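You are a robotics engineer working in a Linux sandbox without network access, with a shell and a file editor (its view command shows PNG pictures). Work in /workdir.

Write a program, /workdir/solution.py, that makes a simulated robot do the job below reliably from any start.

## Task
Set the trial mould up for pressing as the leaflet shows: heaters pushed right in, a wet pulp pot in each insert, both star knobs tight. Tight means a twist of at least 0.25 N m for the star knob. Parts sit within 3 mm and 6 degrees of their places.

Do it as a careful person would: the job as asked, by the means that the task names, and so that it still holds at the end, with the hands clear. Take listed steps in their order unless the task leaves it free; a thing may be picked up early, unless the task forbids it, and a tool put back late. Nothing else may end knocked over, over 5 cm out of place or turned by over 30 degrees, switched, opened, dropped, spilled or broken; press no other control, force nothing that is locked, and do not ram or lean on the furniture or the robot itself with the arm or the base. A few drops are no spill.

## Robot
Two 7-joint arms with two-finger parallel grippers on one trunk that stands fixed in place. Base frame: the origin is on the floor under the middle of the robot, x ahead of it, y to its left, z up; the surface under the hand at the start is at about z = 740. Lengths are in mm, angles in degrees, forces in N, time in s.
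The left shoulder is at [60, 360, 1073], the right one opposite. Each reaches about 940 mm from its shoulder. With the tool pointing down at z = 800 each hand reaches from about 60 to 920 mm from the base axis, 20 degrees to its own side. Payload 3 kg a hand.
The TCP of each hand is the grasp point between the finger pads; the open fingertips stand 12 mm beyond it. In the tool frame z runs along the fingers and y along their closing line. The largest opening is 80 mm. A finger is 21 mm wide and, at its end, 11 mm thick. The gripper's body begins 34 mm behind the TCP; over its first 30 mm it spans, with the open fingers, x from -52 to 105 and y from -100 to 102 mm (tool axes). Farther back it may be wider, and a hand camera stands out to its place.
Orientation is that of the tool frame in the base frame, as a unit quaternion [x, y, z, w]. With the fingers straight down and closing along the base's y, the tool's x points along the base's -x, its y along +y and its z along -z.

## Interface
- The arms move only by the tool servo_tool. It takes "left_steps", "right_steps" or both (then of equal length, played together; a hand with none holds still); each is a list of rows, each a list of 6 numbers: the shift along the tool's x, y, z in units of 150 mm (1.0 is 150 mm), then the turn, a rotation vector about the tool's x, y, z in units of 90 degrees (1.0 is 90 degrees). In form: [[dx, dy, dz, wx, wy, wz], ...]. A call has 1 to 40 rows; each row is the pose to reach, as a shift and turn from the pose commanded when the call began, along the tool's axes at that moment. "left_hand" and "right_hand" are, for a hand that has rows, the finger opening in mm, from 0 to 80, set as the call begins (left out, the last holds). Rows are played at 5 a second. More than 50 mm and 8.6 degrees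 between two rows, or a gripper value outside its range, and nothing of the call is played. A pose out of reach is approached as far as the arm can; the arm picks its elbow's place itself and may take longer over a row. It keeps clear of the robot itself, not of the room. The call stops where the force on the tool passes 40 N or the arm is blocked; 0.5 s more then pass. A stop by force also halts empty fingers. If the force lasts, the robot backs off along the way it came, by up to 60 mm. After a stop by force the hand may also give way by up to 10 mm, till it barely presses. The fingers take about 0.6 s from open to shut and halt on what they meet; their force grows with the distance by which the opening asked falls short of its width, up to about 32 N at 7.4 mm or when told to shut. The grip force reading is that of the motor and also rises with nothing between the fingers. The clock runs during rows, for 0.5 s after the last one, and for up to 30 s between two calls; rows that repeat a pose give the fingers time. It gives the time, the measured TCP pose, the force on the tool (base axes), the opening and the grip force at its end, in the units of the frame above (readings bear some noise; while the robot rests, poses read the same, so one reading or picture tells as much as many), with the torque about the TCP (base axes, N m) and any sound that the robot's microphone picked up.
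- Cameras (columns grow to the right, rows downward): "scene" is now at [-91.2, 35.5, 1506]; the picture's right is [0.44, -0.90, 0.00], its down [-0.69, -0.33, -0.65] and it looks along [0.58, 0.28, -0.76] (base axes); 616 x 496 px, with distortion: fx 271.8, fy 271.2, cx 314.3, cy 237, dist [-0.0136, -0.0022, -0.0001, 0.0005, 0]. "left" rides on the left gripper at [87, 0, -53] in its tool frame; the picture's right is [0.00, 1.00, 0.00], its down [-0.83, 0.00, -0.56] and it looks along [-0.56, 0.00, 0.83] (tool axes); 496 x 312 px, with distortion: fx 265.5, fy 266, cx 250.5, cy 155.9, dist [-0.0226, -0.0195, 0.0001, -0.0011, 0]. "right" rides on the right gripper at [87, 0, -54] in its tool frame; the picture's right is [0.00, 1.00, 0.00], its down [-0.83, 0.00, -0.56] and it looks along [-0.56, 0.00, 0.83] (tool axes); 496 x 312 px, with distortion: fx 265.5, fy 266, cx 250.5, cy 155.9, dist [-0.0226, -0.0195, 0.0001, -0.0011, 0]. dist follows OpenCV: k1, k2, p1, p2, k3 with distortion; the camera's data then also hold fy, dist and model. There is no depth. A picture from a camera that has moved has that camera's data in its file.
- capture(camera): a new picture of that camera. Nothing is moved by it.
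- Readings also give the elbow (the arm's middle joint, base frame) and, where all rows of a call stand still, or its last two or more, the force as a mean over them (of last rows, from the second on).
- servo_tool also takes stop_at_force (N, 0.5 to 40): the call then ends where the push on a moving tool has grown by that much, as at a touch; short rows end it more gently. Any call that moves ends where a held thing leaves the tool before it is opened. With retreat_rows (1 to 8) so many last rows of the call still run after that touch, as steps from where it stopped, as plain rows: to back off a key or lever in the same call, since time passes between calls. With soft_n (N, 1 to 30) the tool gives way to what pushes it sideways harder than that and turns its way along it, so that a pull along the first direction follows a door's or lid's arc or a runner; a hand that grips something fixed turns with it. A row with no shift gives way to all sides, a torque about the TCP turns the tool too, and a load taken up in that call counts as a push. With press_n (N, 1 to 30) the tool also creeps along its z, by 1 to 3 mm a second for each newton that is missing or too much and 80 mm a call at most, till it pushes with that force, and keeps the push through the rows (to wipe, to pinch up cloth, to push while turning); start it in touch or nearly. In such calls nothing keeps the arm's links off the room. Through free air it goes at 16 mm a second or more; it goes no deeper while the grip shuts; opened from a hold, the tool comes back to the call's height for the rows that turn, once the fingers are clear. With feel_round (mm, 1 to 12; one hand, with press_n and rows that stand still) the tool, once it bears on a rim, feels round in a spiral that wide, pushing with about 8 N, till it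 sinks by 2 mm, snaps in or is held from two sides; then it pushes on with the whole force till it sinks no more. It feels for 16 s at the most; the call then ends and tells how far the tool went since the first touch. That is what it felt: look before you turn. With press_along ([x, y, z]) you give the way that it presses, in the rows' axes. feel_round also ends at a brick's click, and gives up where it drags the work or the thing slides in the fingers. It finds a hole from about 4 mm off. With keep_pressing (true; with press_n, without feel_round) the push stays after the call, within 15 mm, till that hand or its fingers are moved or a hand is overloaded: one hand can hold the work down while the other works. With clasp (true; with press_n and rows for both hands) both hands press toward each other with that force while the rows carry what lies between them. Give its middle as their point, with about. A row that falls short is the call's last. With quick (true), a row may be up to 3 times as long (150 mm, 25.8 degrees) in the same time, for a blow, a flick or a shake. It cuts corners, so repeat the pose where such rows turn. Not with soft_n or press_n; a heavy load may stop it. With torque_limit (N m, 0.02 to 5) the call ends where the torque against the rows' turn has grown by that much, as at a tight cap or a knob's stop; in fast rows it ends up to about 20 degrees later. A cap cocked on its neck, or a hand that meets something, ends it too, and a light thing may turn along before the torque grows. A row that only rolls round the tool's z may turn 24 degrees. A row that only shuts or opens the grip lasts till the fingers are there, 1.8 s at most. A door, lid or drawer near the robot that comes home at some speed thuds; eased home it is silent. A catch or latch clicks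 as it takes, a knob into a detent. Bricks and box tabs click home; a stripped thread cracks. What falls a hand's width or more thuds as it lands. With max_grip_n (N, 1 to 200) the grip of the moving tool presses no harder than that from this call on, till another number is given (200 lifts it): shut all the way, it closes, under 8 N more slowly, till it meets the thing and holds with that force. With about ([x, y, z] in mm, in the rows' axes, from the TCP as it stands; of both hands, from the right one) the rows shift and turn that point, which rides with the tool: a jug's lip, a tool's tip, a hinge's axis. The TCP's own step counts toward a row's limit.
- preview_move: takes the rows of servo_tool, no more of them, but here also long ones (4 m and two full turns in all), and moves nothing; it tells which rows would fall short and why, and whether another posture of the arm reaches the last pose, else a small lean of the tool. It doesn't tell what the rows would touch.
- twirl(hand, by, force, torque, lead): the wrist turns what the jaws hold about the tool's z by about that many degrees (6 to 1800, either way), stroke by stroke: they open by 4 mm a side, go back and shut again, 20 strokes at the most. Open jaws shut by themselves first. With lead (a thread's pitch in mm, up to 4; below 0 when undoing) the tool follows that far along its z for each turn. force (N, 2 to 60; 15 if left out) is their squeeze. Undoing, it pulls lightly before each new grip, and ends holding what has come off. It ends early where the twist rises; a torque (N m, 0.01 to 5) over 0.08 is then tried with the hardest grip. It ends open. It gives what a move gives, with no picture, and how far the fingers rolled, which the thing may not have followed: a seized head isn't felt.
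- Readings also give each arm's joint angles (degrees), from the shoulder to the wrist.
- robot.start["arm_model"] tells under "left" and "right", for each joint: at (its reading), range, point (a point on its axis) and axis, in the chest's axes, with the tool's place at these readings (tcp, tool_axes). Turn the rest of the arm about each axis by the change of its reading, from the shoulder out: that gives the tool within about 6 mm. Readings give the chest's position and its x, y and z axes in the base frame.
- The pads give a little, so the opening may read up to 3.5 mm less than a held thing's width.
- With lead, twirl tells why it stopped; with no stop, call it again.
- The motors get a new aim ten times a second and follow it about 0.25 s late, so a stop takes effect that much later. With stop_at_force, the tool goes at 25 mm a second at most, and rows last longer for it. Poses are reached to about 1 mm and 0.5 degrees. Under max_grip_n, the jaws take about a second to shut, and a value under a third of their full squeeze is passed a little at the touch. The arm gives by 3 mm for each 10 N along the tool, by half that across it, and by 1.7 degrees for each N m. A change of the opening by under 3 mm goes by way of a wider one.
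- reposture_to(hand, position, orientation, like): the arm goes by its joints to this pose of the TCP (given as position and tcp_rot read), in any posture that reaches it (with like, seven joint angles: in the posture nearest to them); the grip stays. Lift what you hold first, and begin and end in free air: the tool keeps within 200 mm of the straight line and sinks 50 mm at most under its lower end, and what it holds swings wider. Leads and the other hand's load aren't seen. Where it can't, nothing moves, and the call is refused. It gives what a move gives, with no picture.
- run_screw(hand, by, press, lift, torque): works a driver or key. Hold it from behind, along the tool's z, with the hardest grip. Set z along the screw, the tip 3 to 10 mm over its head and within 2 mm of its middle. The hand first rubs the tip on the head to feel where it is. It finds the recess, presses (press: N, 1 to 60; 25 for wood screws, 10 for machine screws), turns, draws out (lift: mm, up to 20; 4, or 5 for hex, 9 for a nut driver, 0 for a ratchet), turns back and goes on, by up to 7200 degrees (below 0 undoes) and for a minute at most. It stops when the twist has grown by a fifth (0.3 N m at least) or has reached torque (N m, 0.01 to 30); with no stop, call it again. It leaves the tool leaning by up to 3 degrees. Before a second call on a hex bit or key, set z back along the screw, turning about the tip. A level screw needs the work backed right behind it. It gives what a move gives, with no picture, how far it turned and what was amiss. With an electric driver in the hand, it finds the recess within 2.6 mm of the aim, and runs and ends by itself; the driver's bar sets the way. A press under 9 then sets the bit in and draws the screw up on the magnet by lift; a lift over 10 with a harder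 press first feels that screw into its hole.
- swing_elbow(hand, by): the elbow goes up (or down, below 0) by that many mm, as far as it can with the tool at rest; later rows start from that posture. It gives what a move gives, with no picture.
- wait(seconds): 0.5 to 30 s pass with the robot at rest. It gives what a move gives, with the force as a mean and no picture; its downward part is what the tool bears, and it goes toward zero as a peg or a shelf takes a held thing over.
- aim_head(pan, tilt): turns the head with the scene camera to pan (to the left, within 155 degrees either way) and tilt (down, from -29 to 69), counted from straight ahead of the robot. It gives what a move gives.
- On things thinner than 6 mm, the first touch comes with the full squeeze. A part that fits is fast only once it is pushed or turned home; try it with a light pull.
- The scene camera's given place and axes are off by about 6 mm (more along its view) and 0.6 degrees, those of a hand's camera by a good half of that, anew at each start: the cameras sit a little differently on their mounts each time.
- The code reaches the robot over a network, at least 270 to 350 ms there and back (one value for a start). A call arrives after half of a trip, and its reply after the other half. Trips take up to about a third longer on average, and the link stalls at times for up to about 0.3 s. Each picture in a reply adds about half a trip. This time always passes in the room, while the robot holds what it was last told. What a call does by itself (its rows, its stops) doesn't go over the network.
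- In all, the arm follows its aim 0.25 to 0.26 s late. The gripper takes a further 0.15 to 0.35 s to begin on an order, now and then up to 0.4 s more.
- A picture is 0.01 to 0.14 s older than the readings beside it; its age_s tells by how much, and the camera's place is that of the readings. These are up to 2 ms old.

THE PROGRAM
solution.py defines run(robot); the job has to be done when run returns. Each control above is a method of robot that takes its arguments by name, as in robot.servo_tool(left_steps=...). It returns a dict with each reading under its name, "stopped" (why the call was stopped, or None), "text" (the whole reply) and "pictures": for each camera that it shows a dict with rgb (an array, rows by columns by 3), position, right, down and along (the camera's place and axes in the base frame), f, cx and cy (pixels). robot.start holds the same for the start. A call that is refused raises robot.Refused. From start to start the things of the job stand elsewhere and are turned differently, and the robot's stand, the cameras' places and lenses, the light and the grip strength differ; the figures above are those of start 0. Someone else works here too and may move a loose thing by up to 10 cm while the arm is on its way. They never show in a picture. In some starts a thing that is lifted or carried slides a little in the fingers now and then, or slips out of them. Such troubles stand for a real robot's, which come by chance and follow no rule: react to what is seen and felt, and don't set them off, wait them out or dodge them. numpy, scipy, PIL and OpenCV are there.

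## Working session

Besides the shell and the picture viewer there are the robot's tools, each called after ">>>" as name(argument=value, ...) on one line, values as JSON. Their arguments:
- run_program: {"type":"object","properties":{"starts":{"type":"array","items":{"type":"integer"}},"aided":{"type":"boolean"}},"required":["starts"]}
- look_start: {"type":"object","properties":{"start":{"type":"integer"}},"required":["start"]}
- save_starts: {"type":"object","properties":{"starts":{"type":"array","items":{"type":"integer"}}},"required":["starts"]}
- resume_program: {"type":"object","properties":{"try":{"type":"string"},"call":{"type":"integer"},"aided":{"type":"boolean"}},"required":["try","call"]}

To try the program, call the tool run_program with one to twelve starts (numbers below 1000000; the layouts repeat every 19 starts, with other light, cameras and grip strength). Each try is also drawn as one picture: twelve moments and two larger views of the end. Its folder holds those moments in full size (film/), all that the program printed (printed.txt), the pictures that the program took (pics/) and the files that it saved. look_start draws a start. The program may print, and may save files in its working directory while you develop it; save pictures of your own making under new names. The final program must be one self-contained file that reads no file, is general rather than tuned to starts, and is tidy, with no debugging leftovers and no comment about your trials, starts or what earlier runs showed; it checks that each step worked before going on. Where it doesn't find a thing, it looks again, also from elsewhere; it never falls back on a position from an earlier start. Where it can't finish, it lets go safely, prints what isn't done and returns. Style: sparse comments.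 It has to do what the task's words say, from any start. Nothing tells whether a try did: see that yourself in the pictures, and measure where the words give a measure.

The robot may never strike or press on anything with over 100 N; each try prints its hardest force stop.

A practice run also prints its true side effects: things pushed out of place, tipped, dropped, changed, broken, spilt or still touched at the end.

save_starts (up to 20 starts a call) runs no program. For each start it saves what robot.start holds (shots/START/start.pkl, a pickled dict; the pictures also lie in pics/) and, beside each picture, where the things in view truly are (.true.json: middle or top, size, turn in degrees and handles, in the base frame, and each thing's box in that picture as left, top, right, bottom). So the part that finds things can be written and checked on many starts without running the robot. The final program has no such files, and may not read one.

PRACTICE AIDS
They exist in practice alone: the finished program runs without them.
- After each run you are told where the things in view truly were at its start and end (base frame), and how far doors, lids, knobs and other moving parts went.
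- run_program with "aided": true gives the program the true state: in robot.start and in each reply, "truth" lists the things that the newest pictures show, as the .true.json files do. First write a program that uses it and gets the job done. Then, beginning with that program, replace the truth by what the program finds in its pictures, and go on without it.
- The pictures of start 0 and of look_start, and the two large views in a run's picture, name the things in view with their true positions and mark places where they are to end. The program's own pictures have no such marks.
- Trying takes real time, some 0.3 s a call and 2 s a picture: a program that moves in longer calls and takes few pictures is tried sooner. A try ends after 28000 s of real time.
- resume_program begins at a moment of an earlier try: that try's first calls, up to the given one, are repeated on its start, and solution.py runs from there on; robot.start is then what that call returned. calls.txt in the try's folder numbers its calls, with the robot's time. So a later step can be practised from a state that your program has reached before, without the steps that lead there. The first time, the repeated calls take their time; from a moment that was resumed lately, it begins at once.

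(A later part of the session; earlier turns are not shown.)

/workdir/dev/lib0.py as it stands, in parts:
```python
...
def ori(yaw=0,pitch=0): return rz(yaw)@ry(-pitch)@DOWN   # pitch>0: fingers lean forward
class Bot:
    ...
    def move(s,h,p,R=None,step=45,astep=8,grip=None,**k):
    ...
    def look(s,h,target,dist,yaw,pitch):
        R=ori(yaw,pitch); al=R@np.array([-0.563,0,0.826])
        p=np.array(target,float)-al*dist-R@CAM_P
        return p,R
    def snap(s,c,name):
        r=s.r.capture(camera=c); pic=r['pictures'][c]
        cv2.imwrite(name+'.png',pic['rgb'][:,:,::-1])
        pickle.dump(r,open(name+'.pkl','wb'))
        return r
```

View /workdir/tmp/a.png

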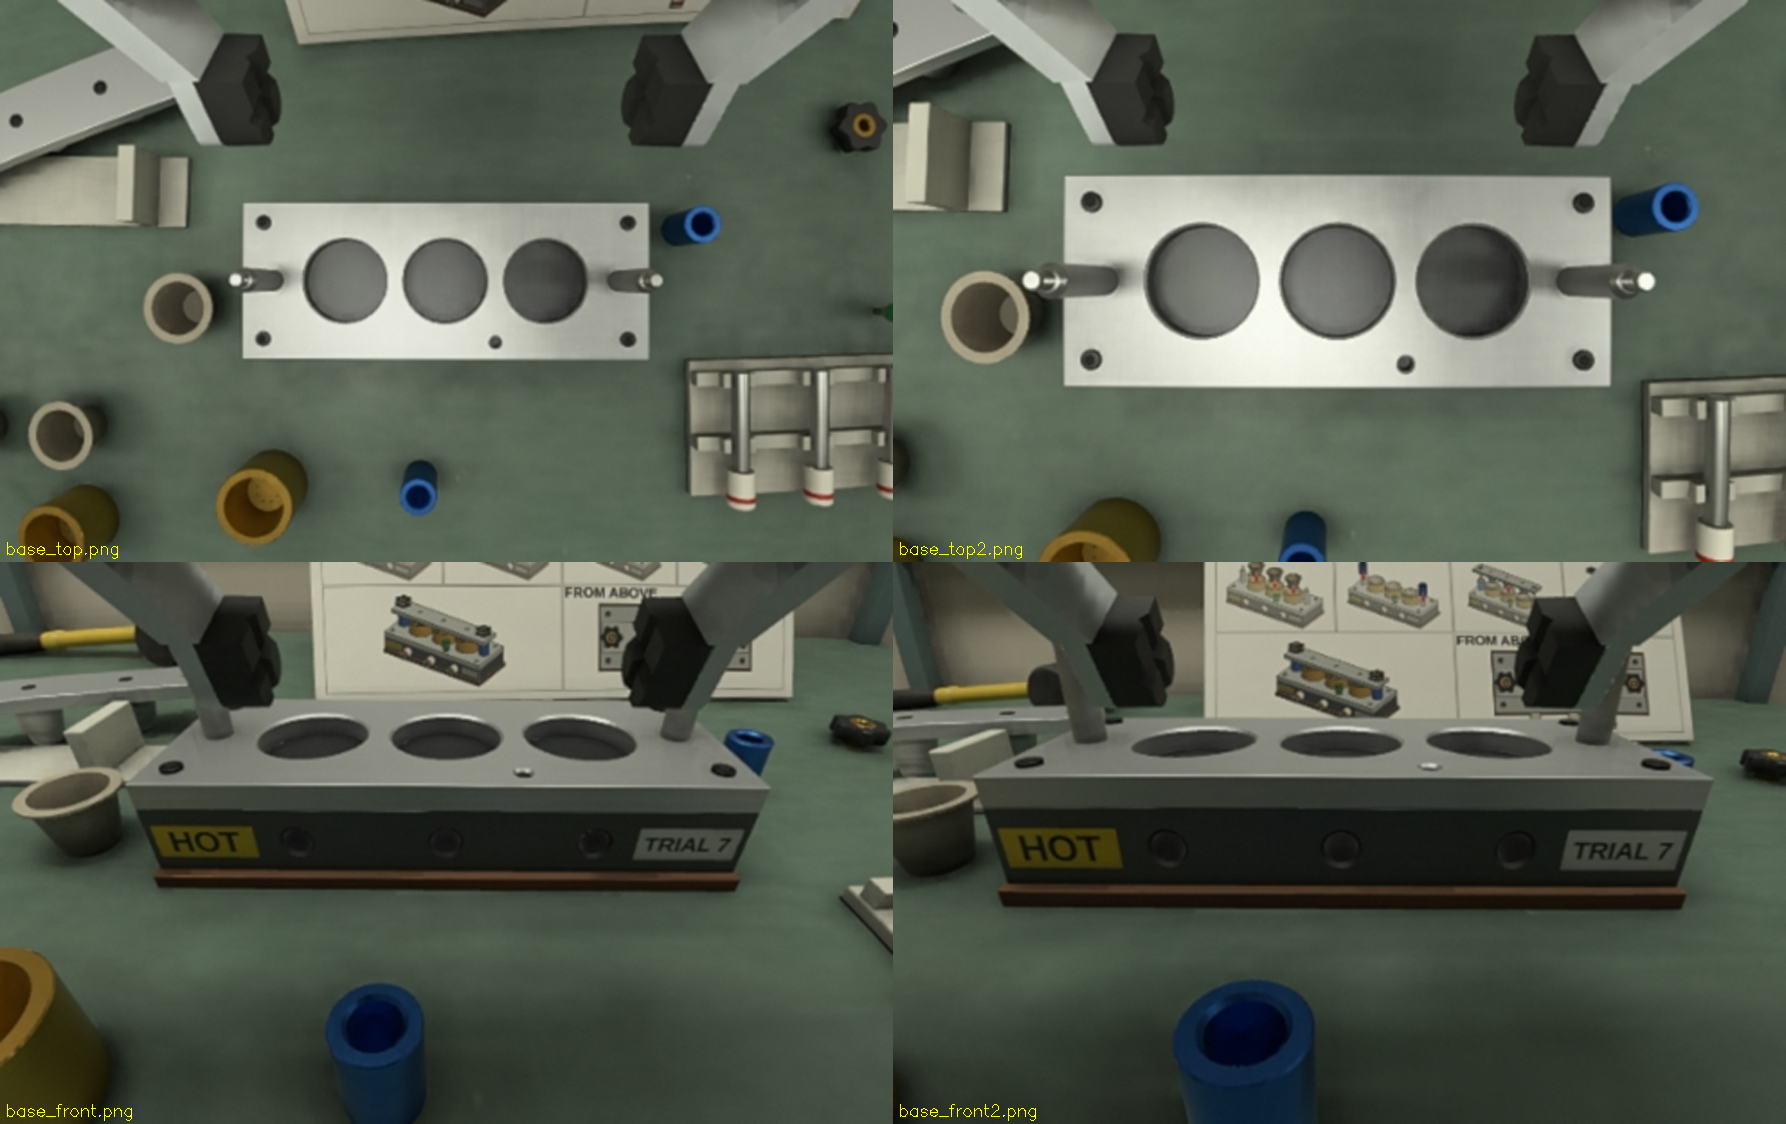

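View /workdir/tmp/b.png

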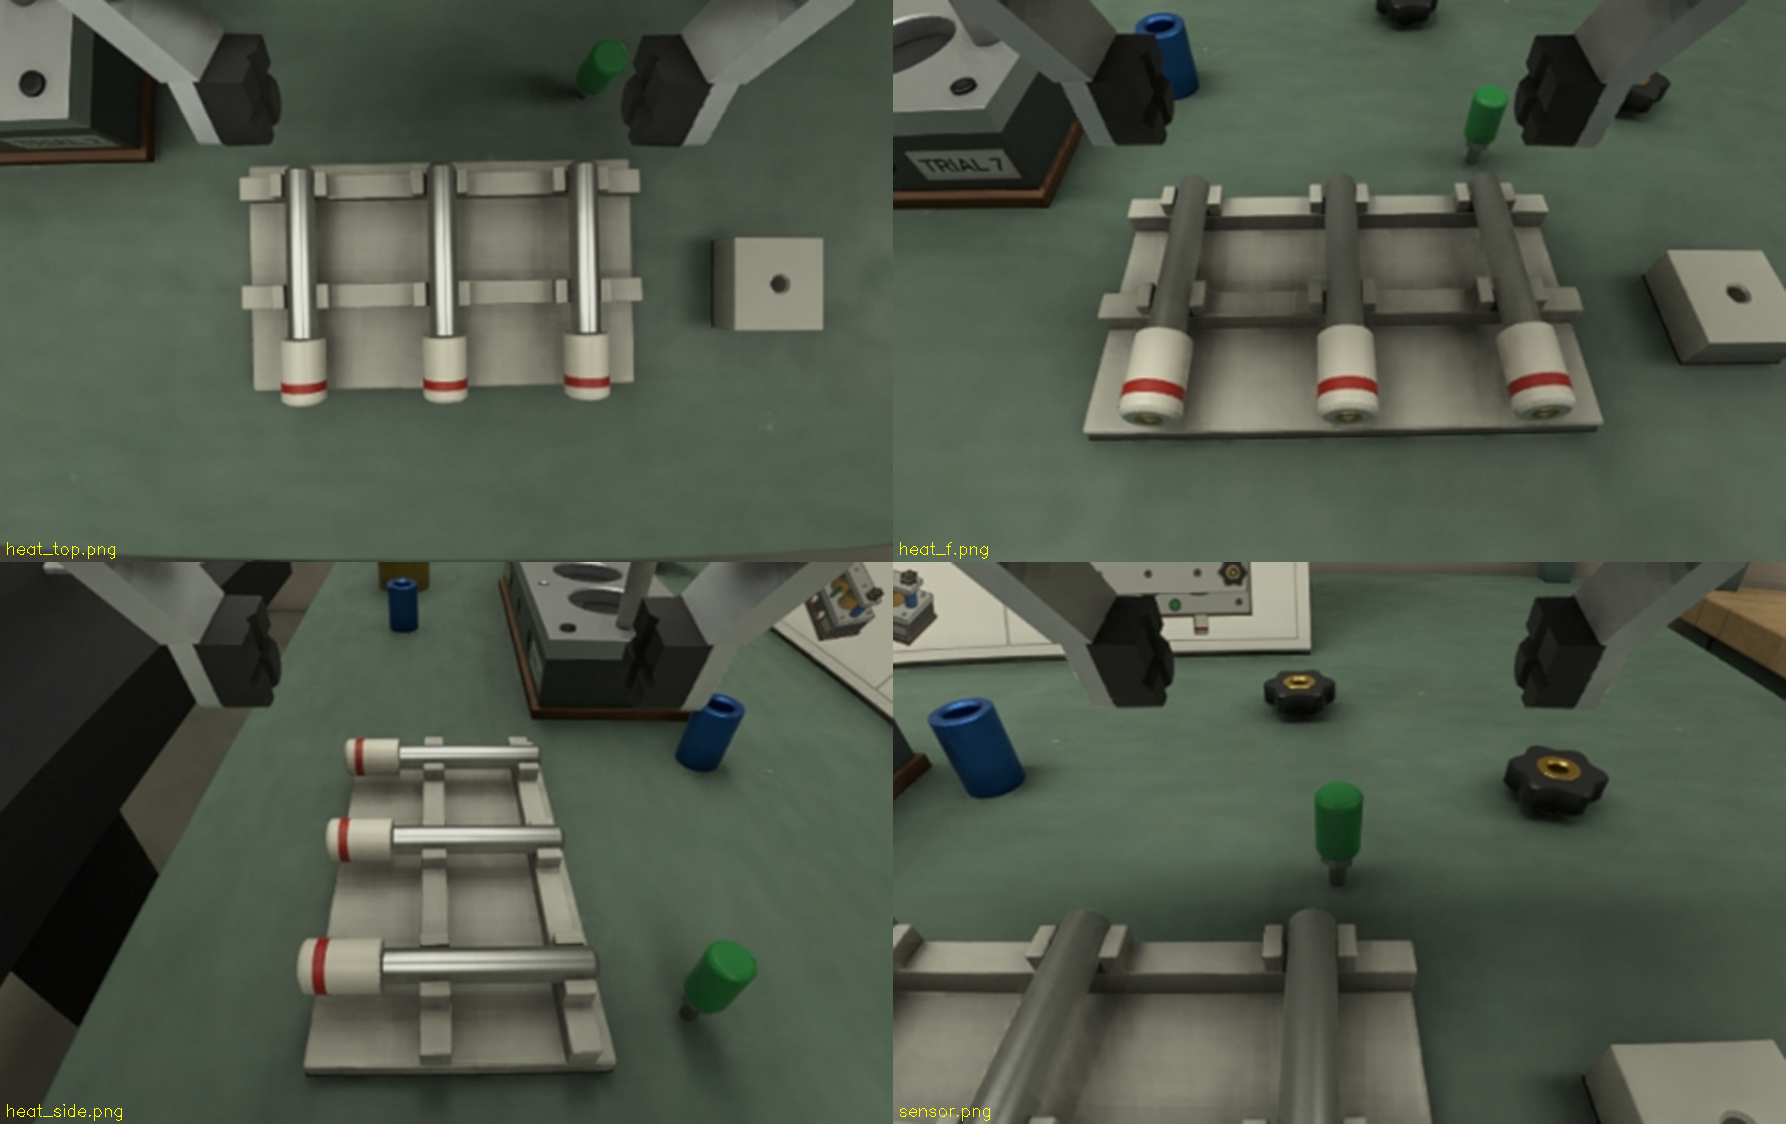

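View /workdir/tmp/c.png

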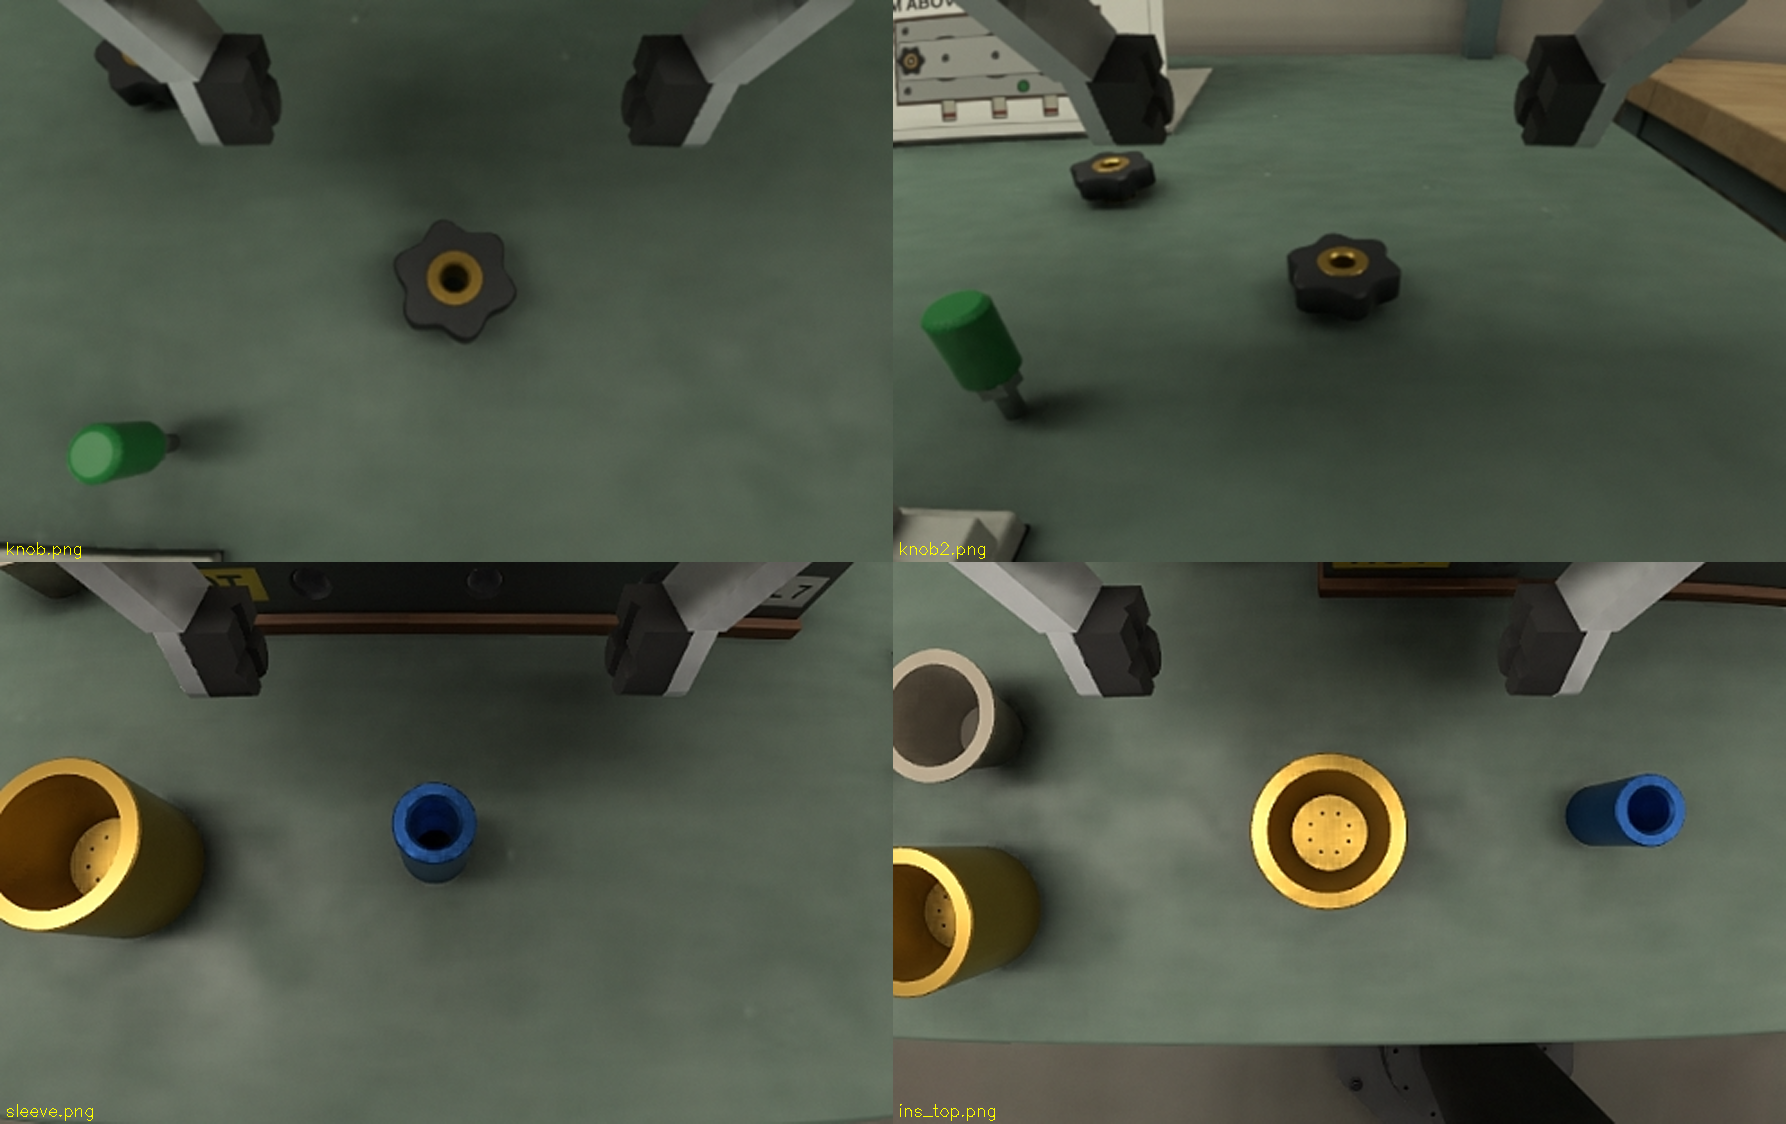

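View /workdir/tmp/d.png

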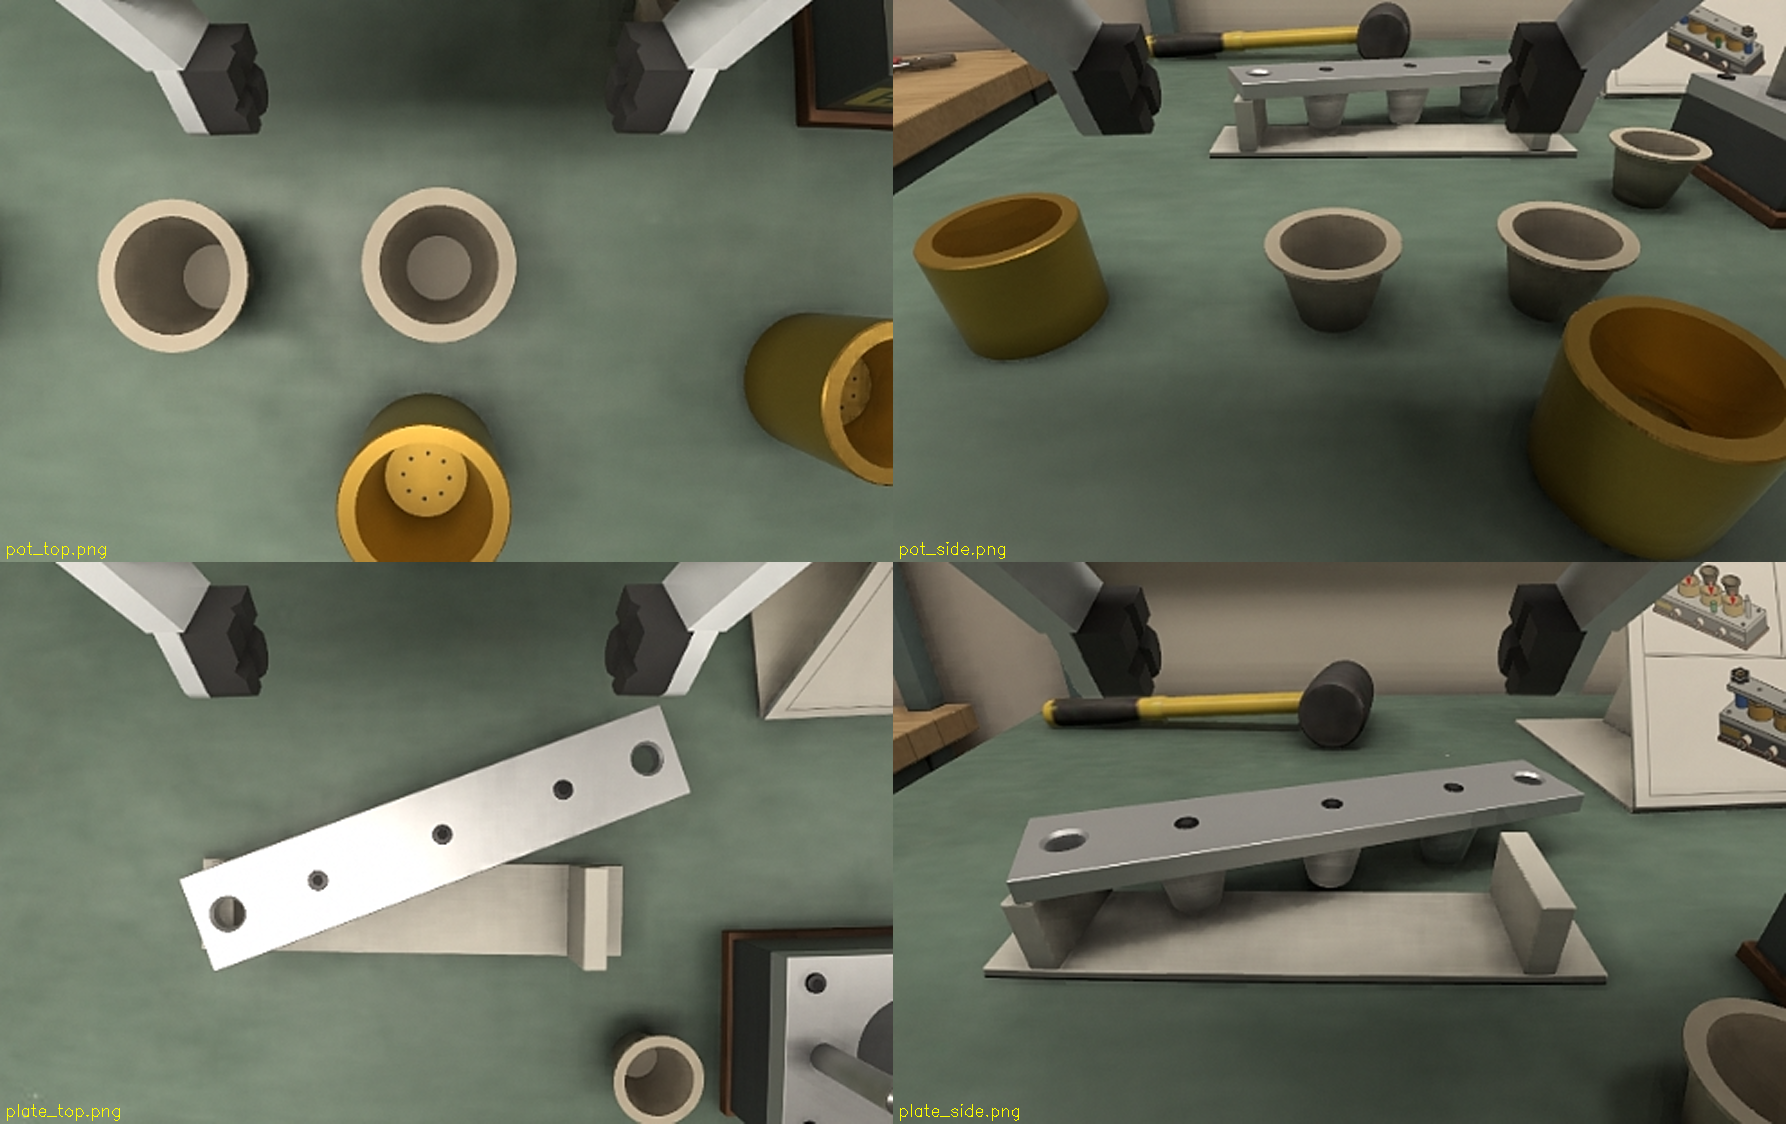

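```bash
cd /workdir; cat runs/004_start8/calls.txt | head -8; python3 - <<'E'
import pickle,glob,numpy as np
from scipy.spatial.transform import Rotation as Rot
np.set_printoptions(precision=3,suppress=True,linewidth=200)
for f in sorted(glob.glob('runs/004_start8/*.pkl')):
    r=pickle.load(open(f,'rb'))
    h=list(r['pictures'])[0]; p=r['pictures'][h]
    R=Rot.from_quat(r[h+'_tcp_rot']).as_matrix(); t=np.array(r[h+'_position'])
    C=np.c_[p['right'],p['down'],p['along']]
    print(f[-16:],h,t,R.T@(p['position']-t),Rot.from_matrix(R.T@C).as_rotvec(degrees=True),p['age_s'],p['f'])
print(r['text'])
import json
for s in range(19):
    d=pickle.load(open(f'shots/{s}/start.pkl','rb'))
    o=[]
    for h in('left','right'):
        p=d['pictures'][h];R=Rot.from_quat(d[h+'_tcp_rot']).as_matrix(); t=np.array(d[h+'_position'])
        C=np.c_[p['right'],p['down'],p['along']]
        o+=[R.T@(p['position']-t),Rot.from_matrix(R.T@C).as_rotvec(degrees=True),p['f'],p['cx'],p['cy'],p['rgb'].shape[:2]]
    print(s,*o)
E
```

```text
1 2.5 s servo_tool
2 6.6 s servo_tool
3 7.9 s wait
4 8.3 s capture
5 10.4 s servo_tool
6 11.8 s wait
7 12.1 s capture
8 14.7 s servo_toolTraceback (most recent call last):
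  File "<stdin>", line 7, in <module>
KeyError: 'right_tcp_rot'
```

```bash
cd /workdir; python3 - <<'E'
import pickle,glob,numpy as np
from scipy.spatial.transform import Rotation as Rot
np.set_printoptions(precision=3,suppress=True,linewidth=200)
r=pickle.load(open('runs/004_start8/base_top.pkl','rb'))
print(r.keys(), r['text'])
for s in range(19):
    d=pickle.load(open(f'shots/{s}/start.pkl','rb'))
    o=[]
    for h in('left','right'):
        p=d['pictures'][h];R=Rot.from_quat(d[h+'_tcp_rot']).as_matrix(); t=np.array(d[h+'_position'])
        C=np.c_[p['right'],p['down'],p['along']]
        o+=[R.T@(p['position']-t),Rot.from_matrix(R.T@C).as_rotvec(degrees=True),p['f'],p['cx'],p['cy'],p['rgb'].shape[:2]]
    print(s,*o)
E
```

```text
dict_keys(['stopped', 'text', 'taken', 'truth', 'pictures']) taken
0 [ 85.5   0.4 -54.8] [-26.863 -26.807  86.952] 265.5 250.5 155.9 (312, 496) [ 87.4   1.3 -54.2] [-26.777 -26.787  86.976] 265.5 250.5 155.9 (312, 496)
1 [ 88.1   1.5 -54.7] [-26.658 -26.693  87.043] 265.5 250.5 155.9 (312, 496) [ 87.4  -0.3 -51.4] [-26.813 -26.817  87.045] 265.5 250.5 155.9 (312, 496)
2 [ 85.891   1.1   -54.472] [-26.691 -26.652  86.989] 265.5 250.5 155.9 (312, 496) [ 85.597  -0.2   -51.571] [-26.671 -26.779  86.991] 265.5 250.5 155.9 (312, 496)
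3 [ 86.498  -1.165 -53.802] [-26.765 -26.739  86.96 ] 265.5 250.5 155.9 (312, 496) [ 86.8   0.2 -53.8] [-26.743 -26.81   86.953] 265.5 250.5 155.9 (312, 496)
4 [ 85.8   1.3 -54.1] [-26.827 -26.785  87.004] 265.5 250.5 155.9 (312, 496) [ 87.8  -0.2 -52.1] [-26.775 -26.752  87.005] 265.5 250.5 155.9 (312, 496)
5 [ 88.393   1.7   -53.577] [-26.818 -26.593  87.103] 265.5 250.5 155.9 (312, 496) [ 87.899   0.576 -52.9  ] [-26.768 -26.893  87.227] 265.5 250.5 155.9 (312, 496)
6 [ 87.108  -2.1   -53.726] [-27.009 -26.823  86.956] 265.5 250.5 155.9 (312, 496) [ 86.705  -1.2   -52.227] [-26.942 -26.961  87.061] 265.5 250.5 155.9 (312, 496)
7 [ 84.501   0.331 -54.3  ] [-26.803 -26.849  86.901] 265.5 250.5 155.9 (312, 496) [ 86.8     1.406 -52.797] [-26.638 -26.797  87.051] 265.5 250.5 155.9 (312, 496)
8 [ 88.103   1.624 -55.1  ] [-26.897 -26.823  86.93 ] 265.5 250.5 155.9 (312, 496) [ 88.    0.  -52.9] [-26.837 -26.755  87.094] 265.5 250.5 155.9 (312, 496)
9 [ 88.3   0.8 -54.6] [-26.69  -26.813  87.112] 265.5 250.5 155.9 (312, 496) [ 86.8    -0.604 -51.899] [-26.907 -26.699  87.15 ] 265.5 250.5 155.9 (312, 496)
10 [ 86.708  -0.892 -53.729] [-26.725 -27.062  87.058] 265.5 250.5 155.9 (312, 496) [ 88.8   1.4 -52.9] [-26.72  -26.849  87.062] 265.5 250.5 155.9 (312, 496)
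11 [ 86.3     1.309 -54.597] [-26.839 -26.817  87.084] 265.5 250.5 155.9 (312, 496) [ 86.   -0.5 -52.4] [-26.805 -26.768  87.052] 265.5 250.5 155.9 (312, 496)
12 [ 87.9    -2.308 -53.895] [-26.937 -26.811  87.125] 265.5 250.5 155.9 (312, 496) [ 85.899  -0.472 -52.2  ] [-26.978 -26.763  86.988] 265.5 250.5 155.9 (312, 496)
13 [ 85.7  -2.2 -54.8] [-26.899 -26.857  87.049] 265.5 250.5 155.9 (312, 496) [ 86.4  -1.3 -53.4] [-26.78  -26.714  87.042] 265.5 250.5 155.9 (312, 496)
14 [ 85.51   -1.429 -53.629] [-26.808 -26.962  87.133] 265.5 250.5 155.9 (312, 496) [ 85.8   0.  -53.7] [-26.807 -26.749  87.078] 265.5 250.5 155.9 (312, 496)
15 [ 88.5  -0.2 -53. ] [-26.756 -26.885  87.03 ] 265.5 250.5 155.9 (312, 496) [ 87.     -1.104 -51.798] [-26.935 -26.665  87.062] 265.5 250.5 155.9 (312, 496)
16 [ 84.41   -0.6   -54.931] [-26.938 -26.838  87.026] 265.5 250.5 155.9 (312, 496) [ 85.8    -0.694 -52.801] [-26.767 -26.798  87.082] 265.5 250.5 155.9 (312, 496)
17 [ 87.191  -2.5   -54.374] [-26.657 -26.67   87.054] 265.5 250.5 155.9 (312, 496) [ 85.5     0.129 -53.1  ] [-26.88  -26.682  87.027] 265.5 250.5 155.9 (312, 496)
18 [ 88.4     0.287 -55.   ] [-26.768 -26.997  87.074] 265.5 250.5 155.9 (312, 496) [ 85.704  -0.429 -51.229] [-26.937 -26.877  87.103] 265.5 250.5 155.9 (312, 496)
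```

```bash
cd /workdir; python3 - <<'E'
import re
s=open('dev/lib0.py').read()
s=s.replace("pickle.dump(r,open(name+'.pkl','wb'))","r['readings']={k:v for k,v in s.last.items() if k not in('pictures','text','arm_model')}\n        pickle.dump(r,open(name+'.pkl','wb'))")
open('dev/lib0.py','w').write(s)
E
cat > dev/ex3.py <<'E'
def run(robot):
    b=Bot(robot)
    B=np.array([505,100,790.])
    def shot(h,name,t,dist,yaw,pitch):
        p,R=b.look(h,t,dist,yaw,pitch)
        b.move(h,p,R); a=b.last[h+'_position']; b.last=robot.wait(seconds=0.5); a2=b.last[h+'_position']; r=b.snap(h,name)
        r=robot.wait(seconds=0.5)
        print(name,a,a2,r[h+'_position'],b.last[h+'_tcp_rot'],r[h+'_tcp_rot'])
    for h,o,sg in(('right','left',1),('left','right',-1)):
        b.move(o,[450,500*sg,1080],ori())
        i=0
        for dist,yaw,pitch in((300,0,-34),(220,0,-34),(220,0,0),(230,0,15),(230,45,0),(240,90,0),(240,90,-34),(240,135,-10),(240,170,-10),(240,90,-10),(240,0,-10),(240,-40,-10)):
            shot(h,f'{h}_{i}',B,dist,yaw*sg,pitch); i+=1
        b.move(h,[450,-300*sg,1080],ori())
E
cat dev/lib0.py dev/ex3.py > solution.py
```

```text
(no output)
```

>>> run_program(starts=[8,27])

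```text
start 8: the program ran to its end; ended at 141 s after 100 calls; force stops 0; side effects: none; picture: runs/005_start8/film.png
truly, at the start (base frame, mm): cartridge heater middle [395.0, -108.0, 764.0], turned -89.0 degrees; cavity insert middle [354.0, 228.0, 760.0], turned 20.0 degrees; wet pulp pot middle [486.0, 283.0, 756.0], turned 177.0 degrees; cartridge heater middle [396.0, -166.0, 764.0], turned -89.0 degrees; cavity insert middle [324.0, 374.0, 760.0], turned 86.0 degrees; wet pulp pot middle [396.0, 370.0, 756.0], turned -96.0 degrees; cartridge heater middle [397.0, -224.0, 764.0], turned -89.0 degrees; cavity insert middle [393.0, 568.0, 760.0], turned -122.0 degrees; wet pulp pot middle [393.0, 453.0, 756.0], turned -107.0 degrees; heat sensor middle [482.0, -229.0, 759.0], turned -40.0 degrees; punch plate middle [615.0, 397.0, 763.0], turned -70.0 degrees; stop sleeve middle [543.0, -74.0, 758.0], turned -59.0 degrees; stop sleeve middle [360.0, 118.0, 758.0], turned -41.0 degrees; star knob middle [533.0, -320.0, 749.0], turned -107.0 degrees; star knob middle [620.0, -208.0, 749.0], turned 94.0 degrees; mould leaflet middle [790.0, 6.0, 873.0], turned -86.0 degrees
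truly, at the end (base frame, mm): cartridge heater middle [395.0, -108.0, 764.0], turned -89.0 degrees; cavity insert middle [354.0, 228.0, 760.0], turned 20.0 degrees; wet pulp pot middle [486.0, 283.0, 756.0], turned 177.0 degrees; cartridge heater middle [396.0, -166.0, 764.0], turned -89.0 degrees; cavity insert middle [324.0, 374.0, 760.0], turned 86.0 degrees; wet pulp pot middle [396.0, 370.0, 756.0], turned -96.0 degrees; cartridge heater middle [397.0, -224.0, 764.0], turned -89.0 degrees; cavity insert middle [393.0, 568.0, 760.0], turned -122.0 degrees; wet pulp pot middle [393.0, 453.0, 756.0], turned -107.0 degrees; heat sensor middle [482.0, -229.0, 759.0], turned -40.0 degrees; punch plate middle [615.0, 397.0, 763.0], turned -70.0 degrees; stop sleeve middle [543.0, -74.0, 758.0], turned -59.0 degrees; stop sleeve middle [360.0, 118.0, 758.0], turned -41.0 degrees; star knob middle [533.0, -320.0, 749.0], turned -107.0 degrees; star knob middle [620.0, -208.0, 749.0], turned 94.0 degrees; white plate rest middle [574.0, 413.0, 758.0], turned -91.0 degrees
0.002, 0.956, 0.0, -0.292]
move left [546.1 100.  916.9] -> [544.8, 100.2, 919.6] None [-0.4, 0.3, 0.4] 80.2 81.9
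left_1 [544.8, 100.2, 919.6] [544.8, 100.3, 919.2] [544.8, 100.2, 919.2] [-0.002, 0.957, 0.0, -0.291] [-0.002, 0.957, 0.0, -0.291]
move left [468.1 100.  918.2] -> [469.1, 100.4, 916.8] None [-0.1, 0.3, 0.1] 80.2 87.0
left_2 [469.1, 100.4, 916.8] [469.3, 100.5, 917.2] [469.3, 100.5, 917.2] [0.0, 1.0, 0.0, -0.004] [0.0, 1.0, 0.0, -0.004]
move left [428.6 100.  910.8] -> [428.3, 99.0, 911.8] None [-0.4, -0.5, 0.4] 80.2 91.4
left_3 [428.3, 99.0, 911.8] [429.4, 100.7, 912.1] [429.4, 100.7, 912.1] [0.003, 0.991, -0.003, 0.133] [0.003, 0.991, -0.003, 0.133]
move left [475.  130.  926.5] -> [474.9, 128.8, 925.0] None [0.1, 0.2, 0.2] 80.2 96.8
left_4 [474.9, 128.8, 925.0] [474.9, 128.8, 925.0] [474.9, 128.8, 925.0] [0.381, 0.925, 0.0, 0.0] [0.381, 0.925, 0.0, 0.0]
move left [505.  148.1 934.7] -> [504.7, 149.7, 933.6] None [0.1, -0.4, 0.1] 80.2 102.1
left_5 [504.7, 149.7, 933.6] [504.5, 149.5, 933.5] [504.5, 149.5, 933.5] [0.707, 0.707, -0.002, 0.0] [0.707, 0.707, -0.002, 0.0]
move left [505.   59.  936.9] -> [503.4, 57.2, 939.0] None [0.5, 0.3, -0.1] 80.2 107.1
left_6 [503.4, 57.2, 939.0] [503.3, 57.3, 938.9] [503.3, 57.3, 938.9] [0.674, 0.678, 0.21, -0.205] [0.674, 0.678, 0.21, -0.205]
move left [520.7 115.7 940.9] -> [521.7, 115.9, 940.8] None [0.0, 0.1, 0.1] 80.2 112.8
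left_7 [521.7, 115.9, 940.8] [521.8, 115.9, 940.7] [521.8, 115.9, 940.7] [0.922, 0.378, 0.079, -0.037] [0.922, 0.378, 0.079, -0.037]
move left [526.9 103.9 940.9] -> [529.1, 105.0, 939.4] None [0.2, -0.4, -0.7] 80.2 117.9
left_8 [529.1, 105.0, 939.4] [528.9, 105.0, 939.2] [528.9, 105.0, 939.2] [0.992, 0.089, 0.09, -0.007] [0.992, 0.089, 0.09, -0.007]
move left [505.  122.3 940.9] -> [503.8, 121.5, 942.4] None [-0.8, -0.5, 0.3] 80.2 124.0
left_9 [503.8, 121.5, 942.4] [503.9, 121.6, 942.4] [503.9, 121.6, 942.4] [0.707, 0.702, 0.06, -0.061] [0.707, 0.702, 0.06, -0.061]
move left [482.7 100.  940.9] -> [482.3, 100.3, 939.9] None [0.3, 0.2, 0.3] 80.2 130.5
left_10 [482.3, 100.3, 939.9] [482.3, 100.3, 939.9] [482.3, 100.3, 939.9] [-0.002, 0.996, 0.001, -0.092] [-0.002, 0.996, 0.001, -0.092]
move left [488.   85.7 940.9] -> [488.6, 85.3, 941.7] None [0.0, 0.2, 0.7] 80.2 135.6
left_11 [488.6, 85.3, 941.7] [488.5, 85.1, 941.5] [488.5, 85.1, 941.5] [-0.34, 0.936, -0.032, -0.08] [-0.34, 0.936, -0.032, -0.08]
move left [ 450  300 1080] -> [449.1, 300.3, 1080.6] None [0.5, -0.9, -0.6] 80.2 141.0

start 27: the program ran to its end; ended at 134 s after 100 calls; force stops 0; side effects: none; picture: runs/005_start27/film.png
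truly, at the start (base frame, mm): cartridge heater middle [395.0, -107.0, 764.0], turned -89.0 degrees; cavity insert middle [354.0, 228.0, 760.0], turned 20.0 degrees; wet pulp pot middle [486.0, 284.0, 756.0], turned 177.0 degrees; cartridge heater middle [396.0, -165.0, 764.0], turned -89.0 degrees; cavity insert middle [323.0, 374.0, 760.0], turned 86.0 degrees; wet pulp pot middle [396.0, 370.0, 756.0], turned -96.0 degrees; cartridge heater middle [397.0, -223.0, 764.0], turned -89.0 degrees; cavity insert middle [392.0, 568.0, 760.0], turned -122.0 degrees; wet pulp pot middle [393.0, 453.0, 756.0], turned -107.0 degrees; heat sensor middle [482.0, -229.0, 759.0], turned -40.0 degrees; punch plate middle [614.0, 397.0, 763.0], turned -70.0 degrees; stop sleeve middle [543.0, -73.0, 758.0], turned -59.0 degrees; stop sleeve middle [360.0, 118.0, 758.0], turned -41.0 degrees; star knob middle [533.0, -320.0, 749.0], turned -107.0 degrees; star knob middle [620.0, -208.0, 749.0], turned 94.0 degrees; mould base middle [505.0, 100.0, 794.0], turned -90.0 degrees
truly, at the end (base frame, mm): cartridge heater middle [395.0, -107.0, 764.0], turned -89.0 degrees; cavity insert middle [354.0, 228.0, 760.0], turned 20.0 degrees; wet pulp pot middle [486.0, 284.0, 756.0], turned 177.0 degrees; cartridge heater middle [396.0, -165.0, 764.0], turned -89.0 degrees; cavity insert middle [323.0, 374.0, 760.0], turned 86.0 degrees; wet pulp pot middle [396.0, 370.0, 756.0], turned -96.0 degrees; cartridge heater middle [397.0, -223.0, 764.0], turned -89.0 degrees; cavity insert middle [392.0, 568.0, 760.0], turned -122.0 degrees; wet pulp pot middle [393.0, 453.0, 756.0], turned -107.0 degrees; heat sensor middle [482.0, -229.0, 759.0], turned -40.0 degrees; punch plate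 middle [614.0, 397.0, 763.0], turned -70.0 degrees; stop sleeve middle [543.0, -73.0, 758.0], turned -59.0 degrees; stop sleeve middle [360.0, 118.0, 758.0], turned -41.0 degrees; star knob middle [533.0, -320.0, 749.0], turned -107.0 degrees; star knob middle [620.0, -208.0, 749.0], turned 94.0 degrees; white plate rest middle [574.0, 413.0, 758.0], turned -91.0 degrees
1, -0.292]
move left [546.1 100.  916.9] -> [546.6, 100.9, 917.0] None [-1.0, -0.4, 0.2] 79.9 76.5
left_1 [546.6, 100.9, 917.0] [546.7, 100.8, 916.8] [546.7, 100.8, 916.8] [0.0, 0.956, 0.0, -0.292] [0.0, 0.956, 0.0, -0.292]
move left [468.1 100.  918.2] -> [468.7, 99.6, 917.6] None [0.4, 0.4, 0.1] 79.9 81.3
left_2 [468.7, 99.6, 917.6] [468.7, 99.6, 917.5] [468.7, 99.6, 917.6] [-0.002, 1.0, 0.0, -0.001] [-0.002, 1.0, 0.0, -0.001]
move left [428.6 100.  910.8] -> [429.1, 101.7, 909.8] None [-0.1, 0.4, 0.4] 79.9 85.6
left_3 [429.1, 101.7, 909.8] [428.5, 99.0, 910.1] [428.5, 99.0, 910.2] [0.001, 0.991, 0.003, 0.13] [0.001, 0.991, 0.003, 0.13]
move left [475.  130.  926.5] -> [472.9, 132.4, 927.4] None [0.5, -0.2, -0.4] 79.9 90.7
left_4 [472.9, 132.4, 927.4] [472.9, 132.4, 927.4] [472.9, 132.4, 927.4] [0.384, 0.923, 0.0, 0.004] [0.384, 0.924, -0.001, 0.004]
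move left [505.  148.1 934.7] -> [507.3, 148.5, 934.3] None [0.0, 0.1, 0.0] 79.9 95.8
left_5 [507.3, 148.5, 934.3] [507.4, 149.0, 934.0] [507.4, 149.0, 934.0] [0.707, 0.707, -0.003, -0.001] [0.707, 0.707, -0.003, -0.001]
move left [505.   59.  936.9] -> [505.8, 57.1, 936.5] None [-0.3, -0.2, 0.2] 79.9 100.8
left_6 [505.8, 57.1, 936.5] [505.8, 57.5, 936.4] [505.8, 57.5, 936.4] [0.676, 0.677, 0.207, -0.204] [0.676, 0.677, 0.207, -0.204]
move left [520.7 115.7 940.9] -> [521.5, 115.0, 940.3] None [-1.0, 0.4, 0.2] 79.9 106.1
left_7 [521.5, 115.0, 940.3] [521.5, 115.1, 940.1] [521.5, 115.1, 940.1] [0.92, 0.381, 0.081, -0.036] [0.92, 0.381, 0.081, -0.036]
move left [526.9 103.9 940.9] -> [526.0, 104.9, 942.5] None [-0.5, -0.5, 0.6] 79.9 111.0
left_8 [526.0, 104.9, 942.5] [525.9, 105.0, 942.5] [525.9, 105.0, 942.5] [0.992, 0.089, 0.087, -0.009] [0.992, 0.089, 0.087, -0.008]
move left [505.  122.3 940.9] -> [504.3, 123.3, 939.4] None [-0.3, -0.3, 0.2] 79.9 117.0
left_9 [504.3, 123.3, 939.4] [504.2, 123.3, 939.4] [504.2, 123.3, 939.4] [0.706, 0.703, 0.059, -0.062] [0.706, 0.703, 0.059, -0.062]
move left [482.7 100.  940.9] -> [482.6, 100.6, 942.1] None [0.0, -0.3, -0.2] 79.9 123.3
left_10 [482.6, 100.6, 942.1] [482.7, 100.7, 942.0] [482.7, 100.7, 942.0] [0.001, 0.996, -0.001, -0.087] [0.001, 0.996, -0.001, -0.087]
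move left [488.   85.7 940.9] -> [488.3, 83.6, 940.5] None [-0.3, 0.3, -0.6] 79.9 128.4
left_11 [488.3, 83.6, 940.5] [488.8, 84.1, 940.5] [488.8, 84.1, 940.5] [-0.341, 0.936, -0.032, -0.081] [-0.341, 0.936, -0.032, -0.081]
move left [ 450  300 1080] -> [448.8, 299.2, 1082.1] None [0.1, 0.1, 0.5] 79.9 133.4
```

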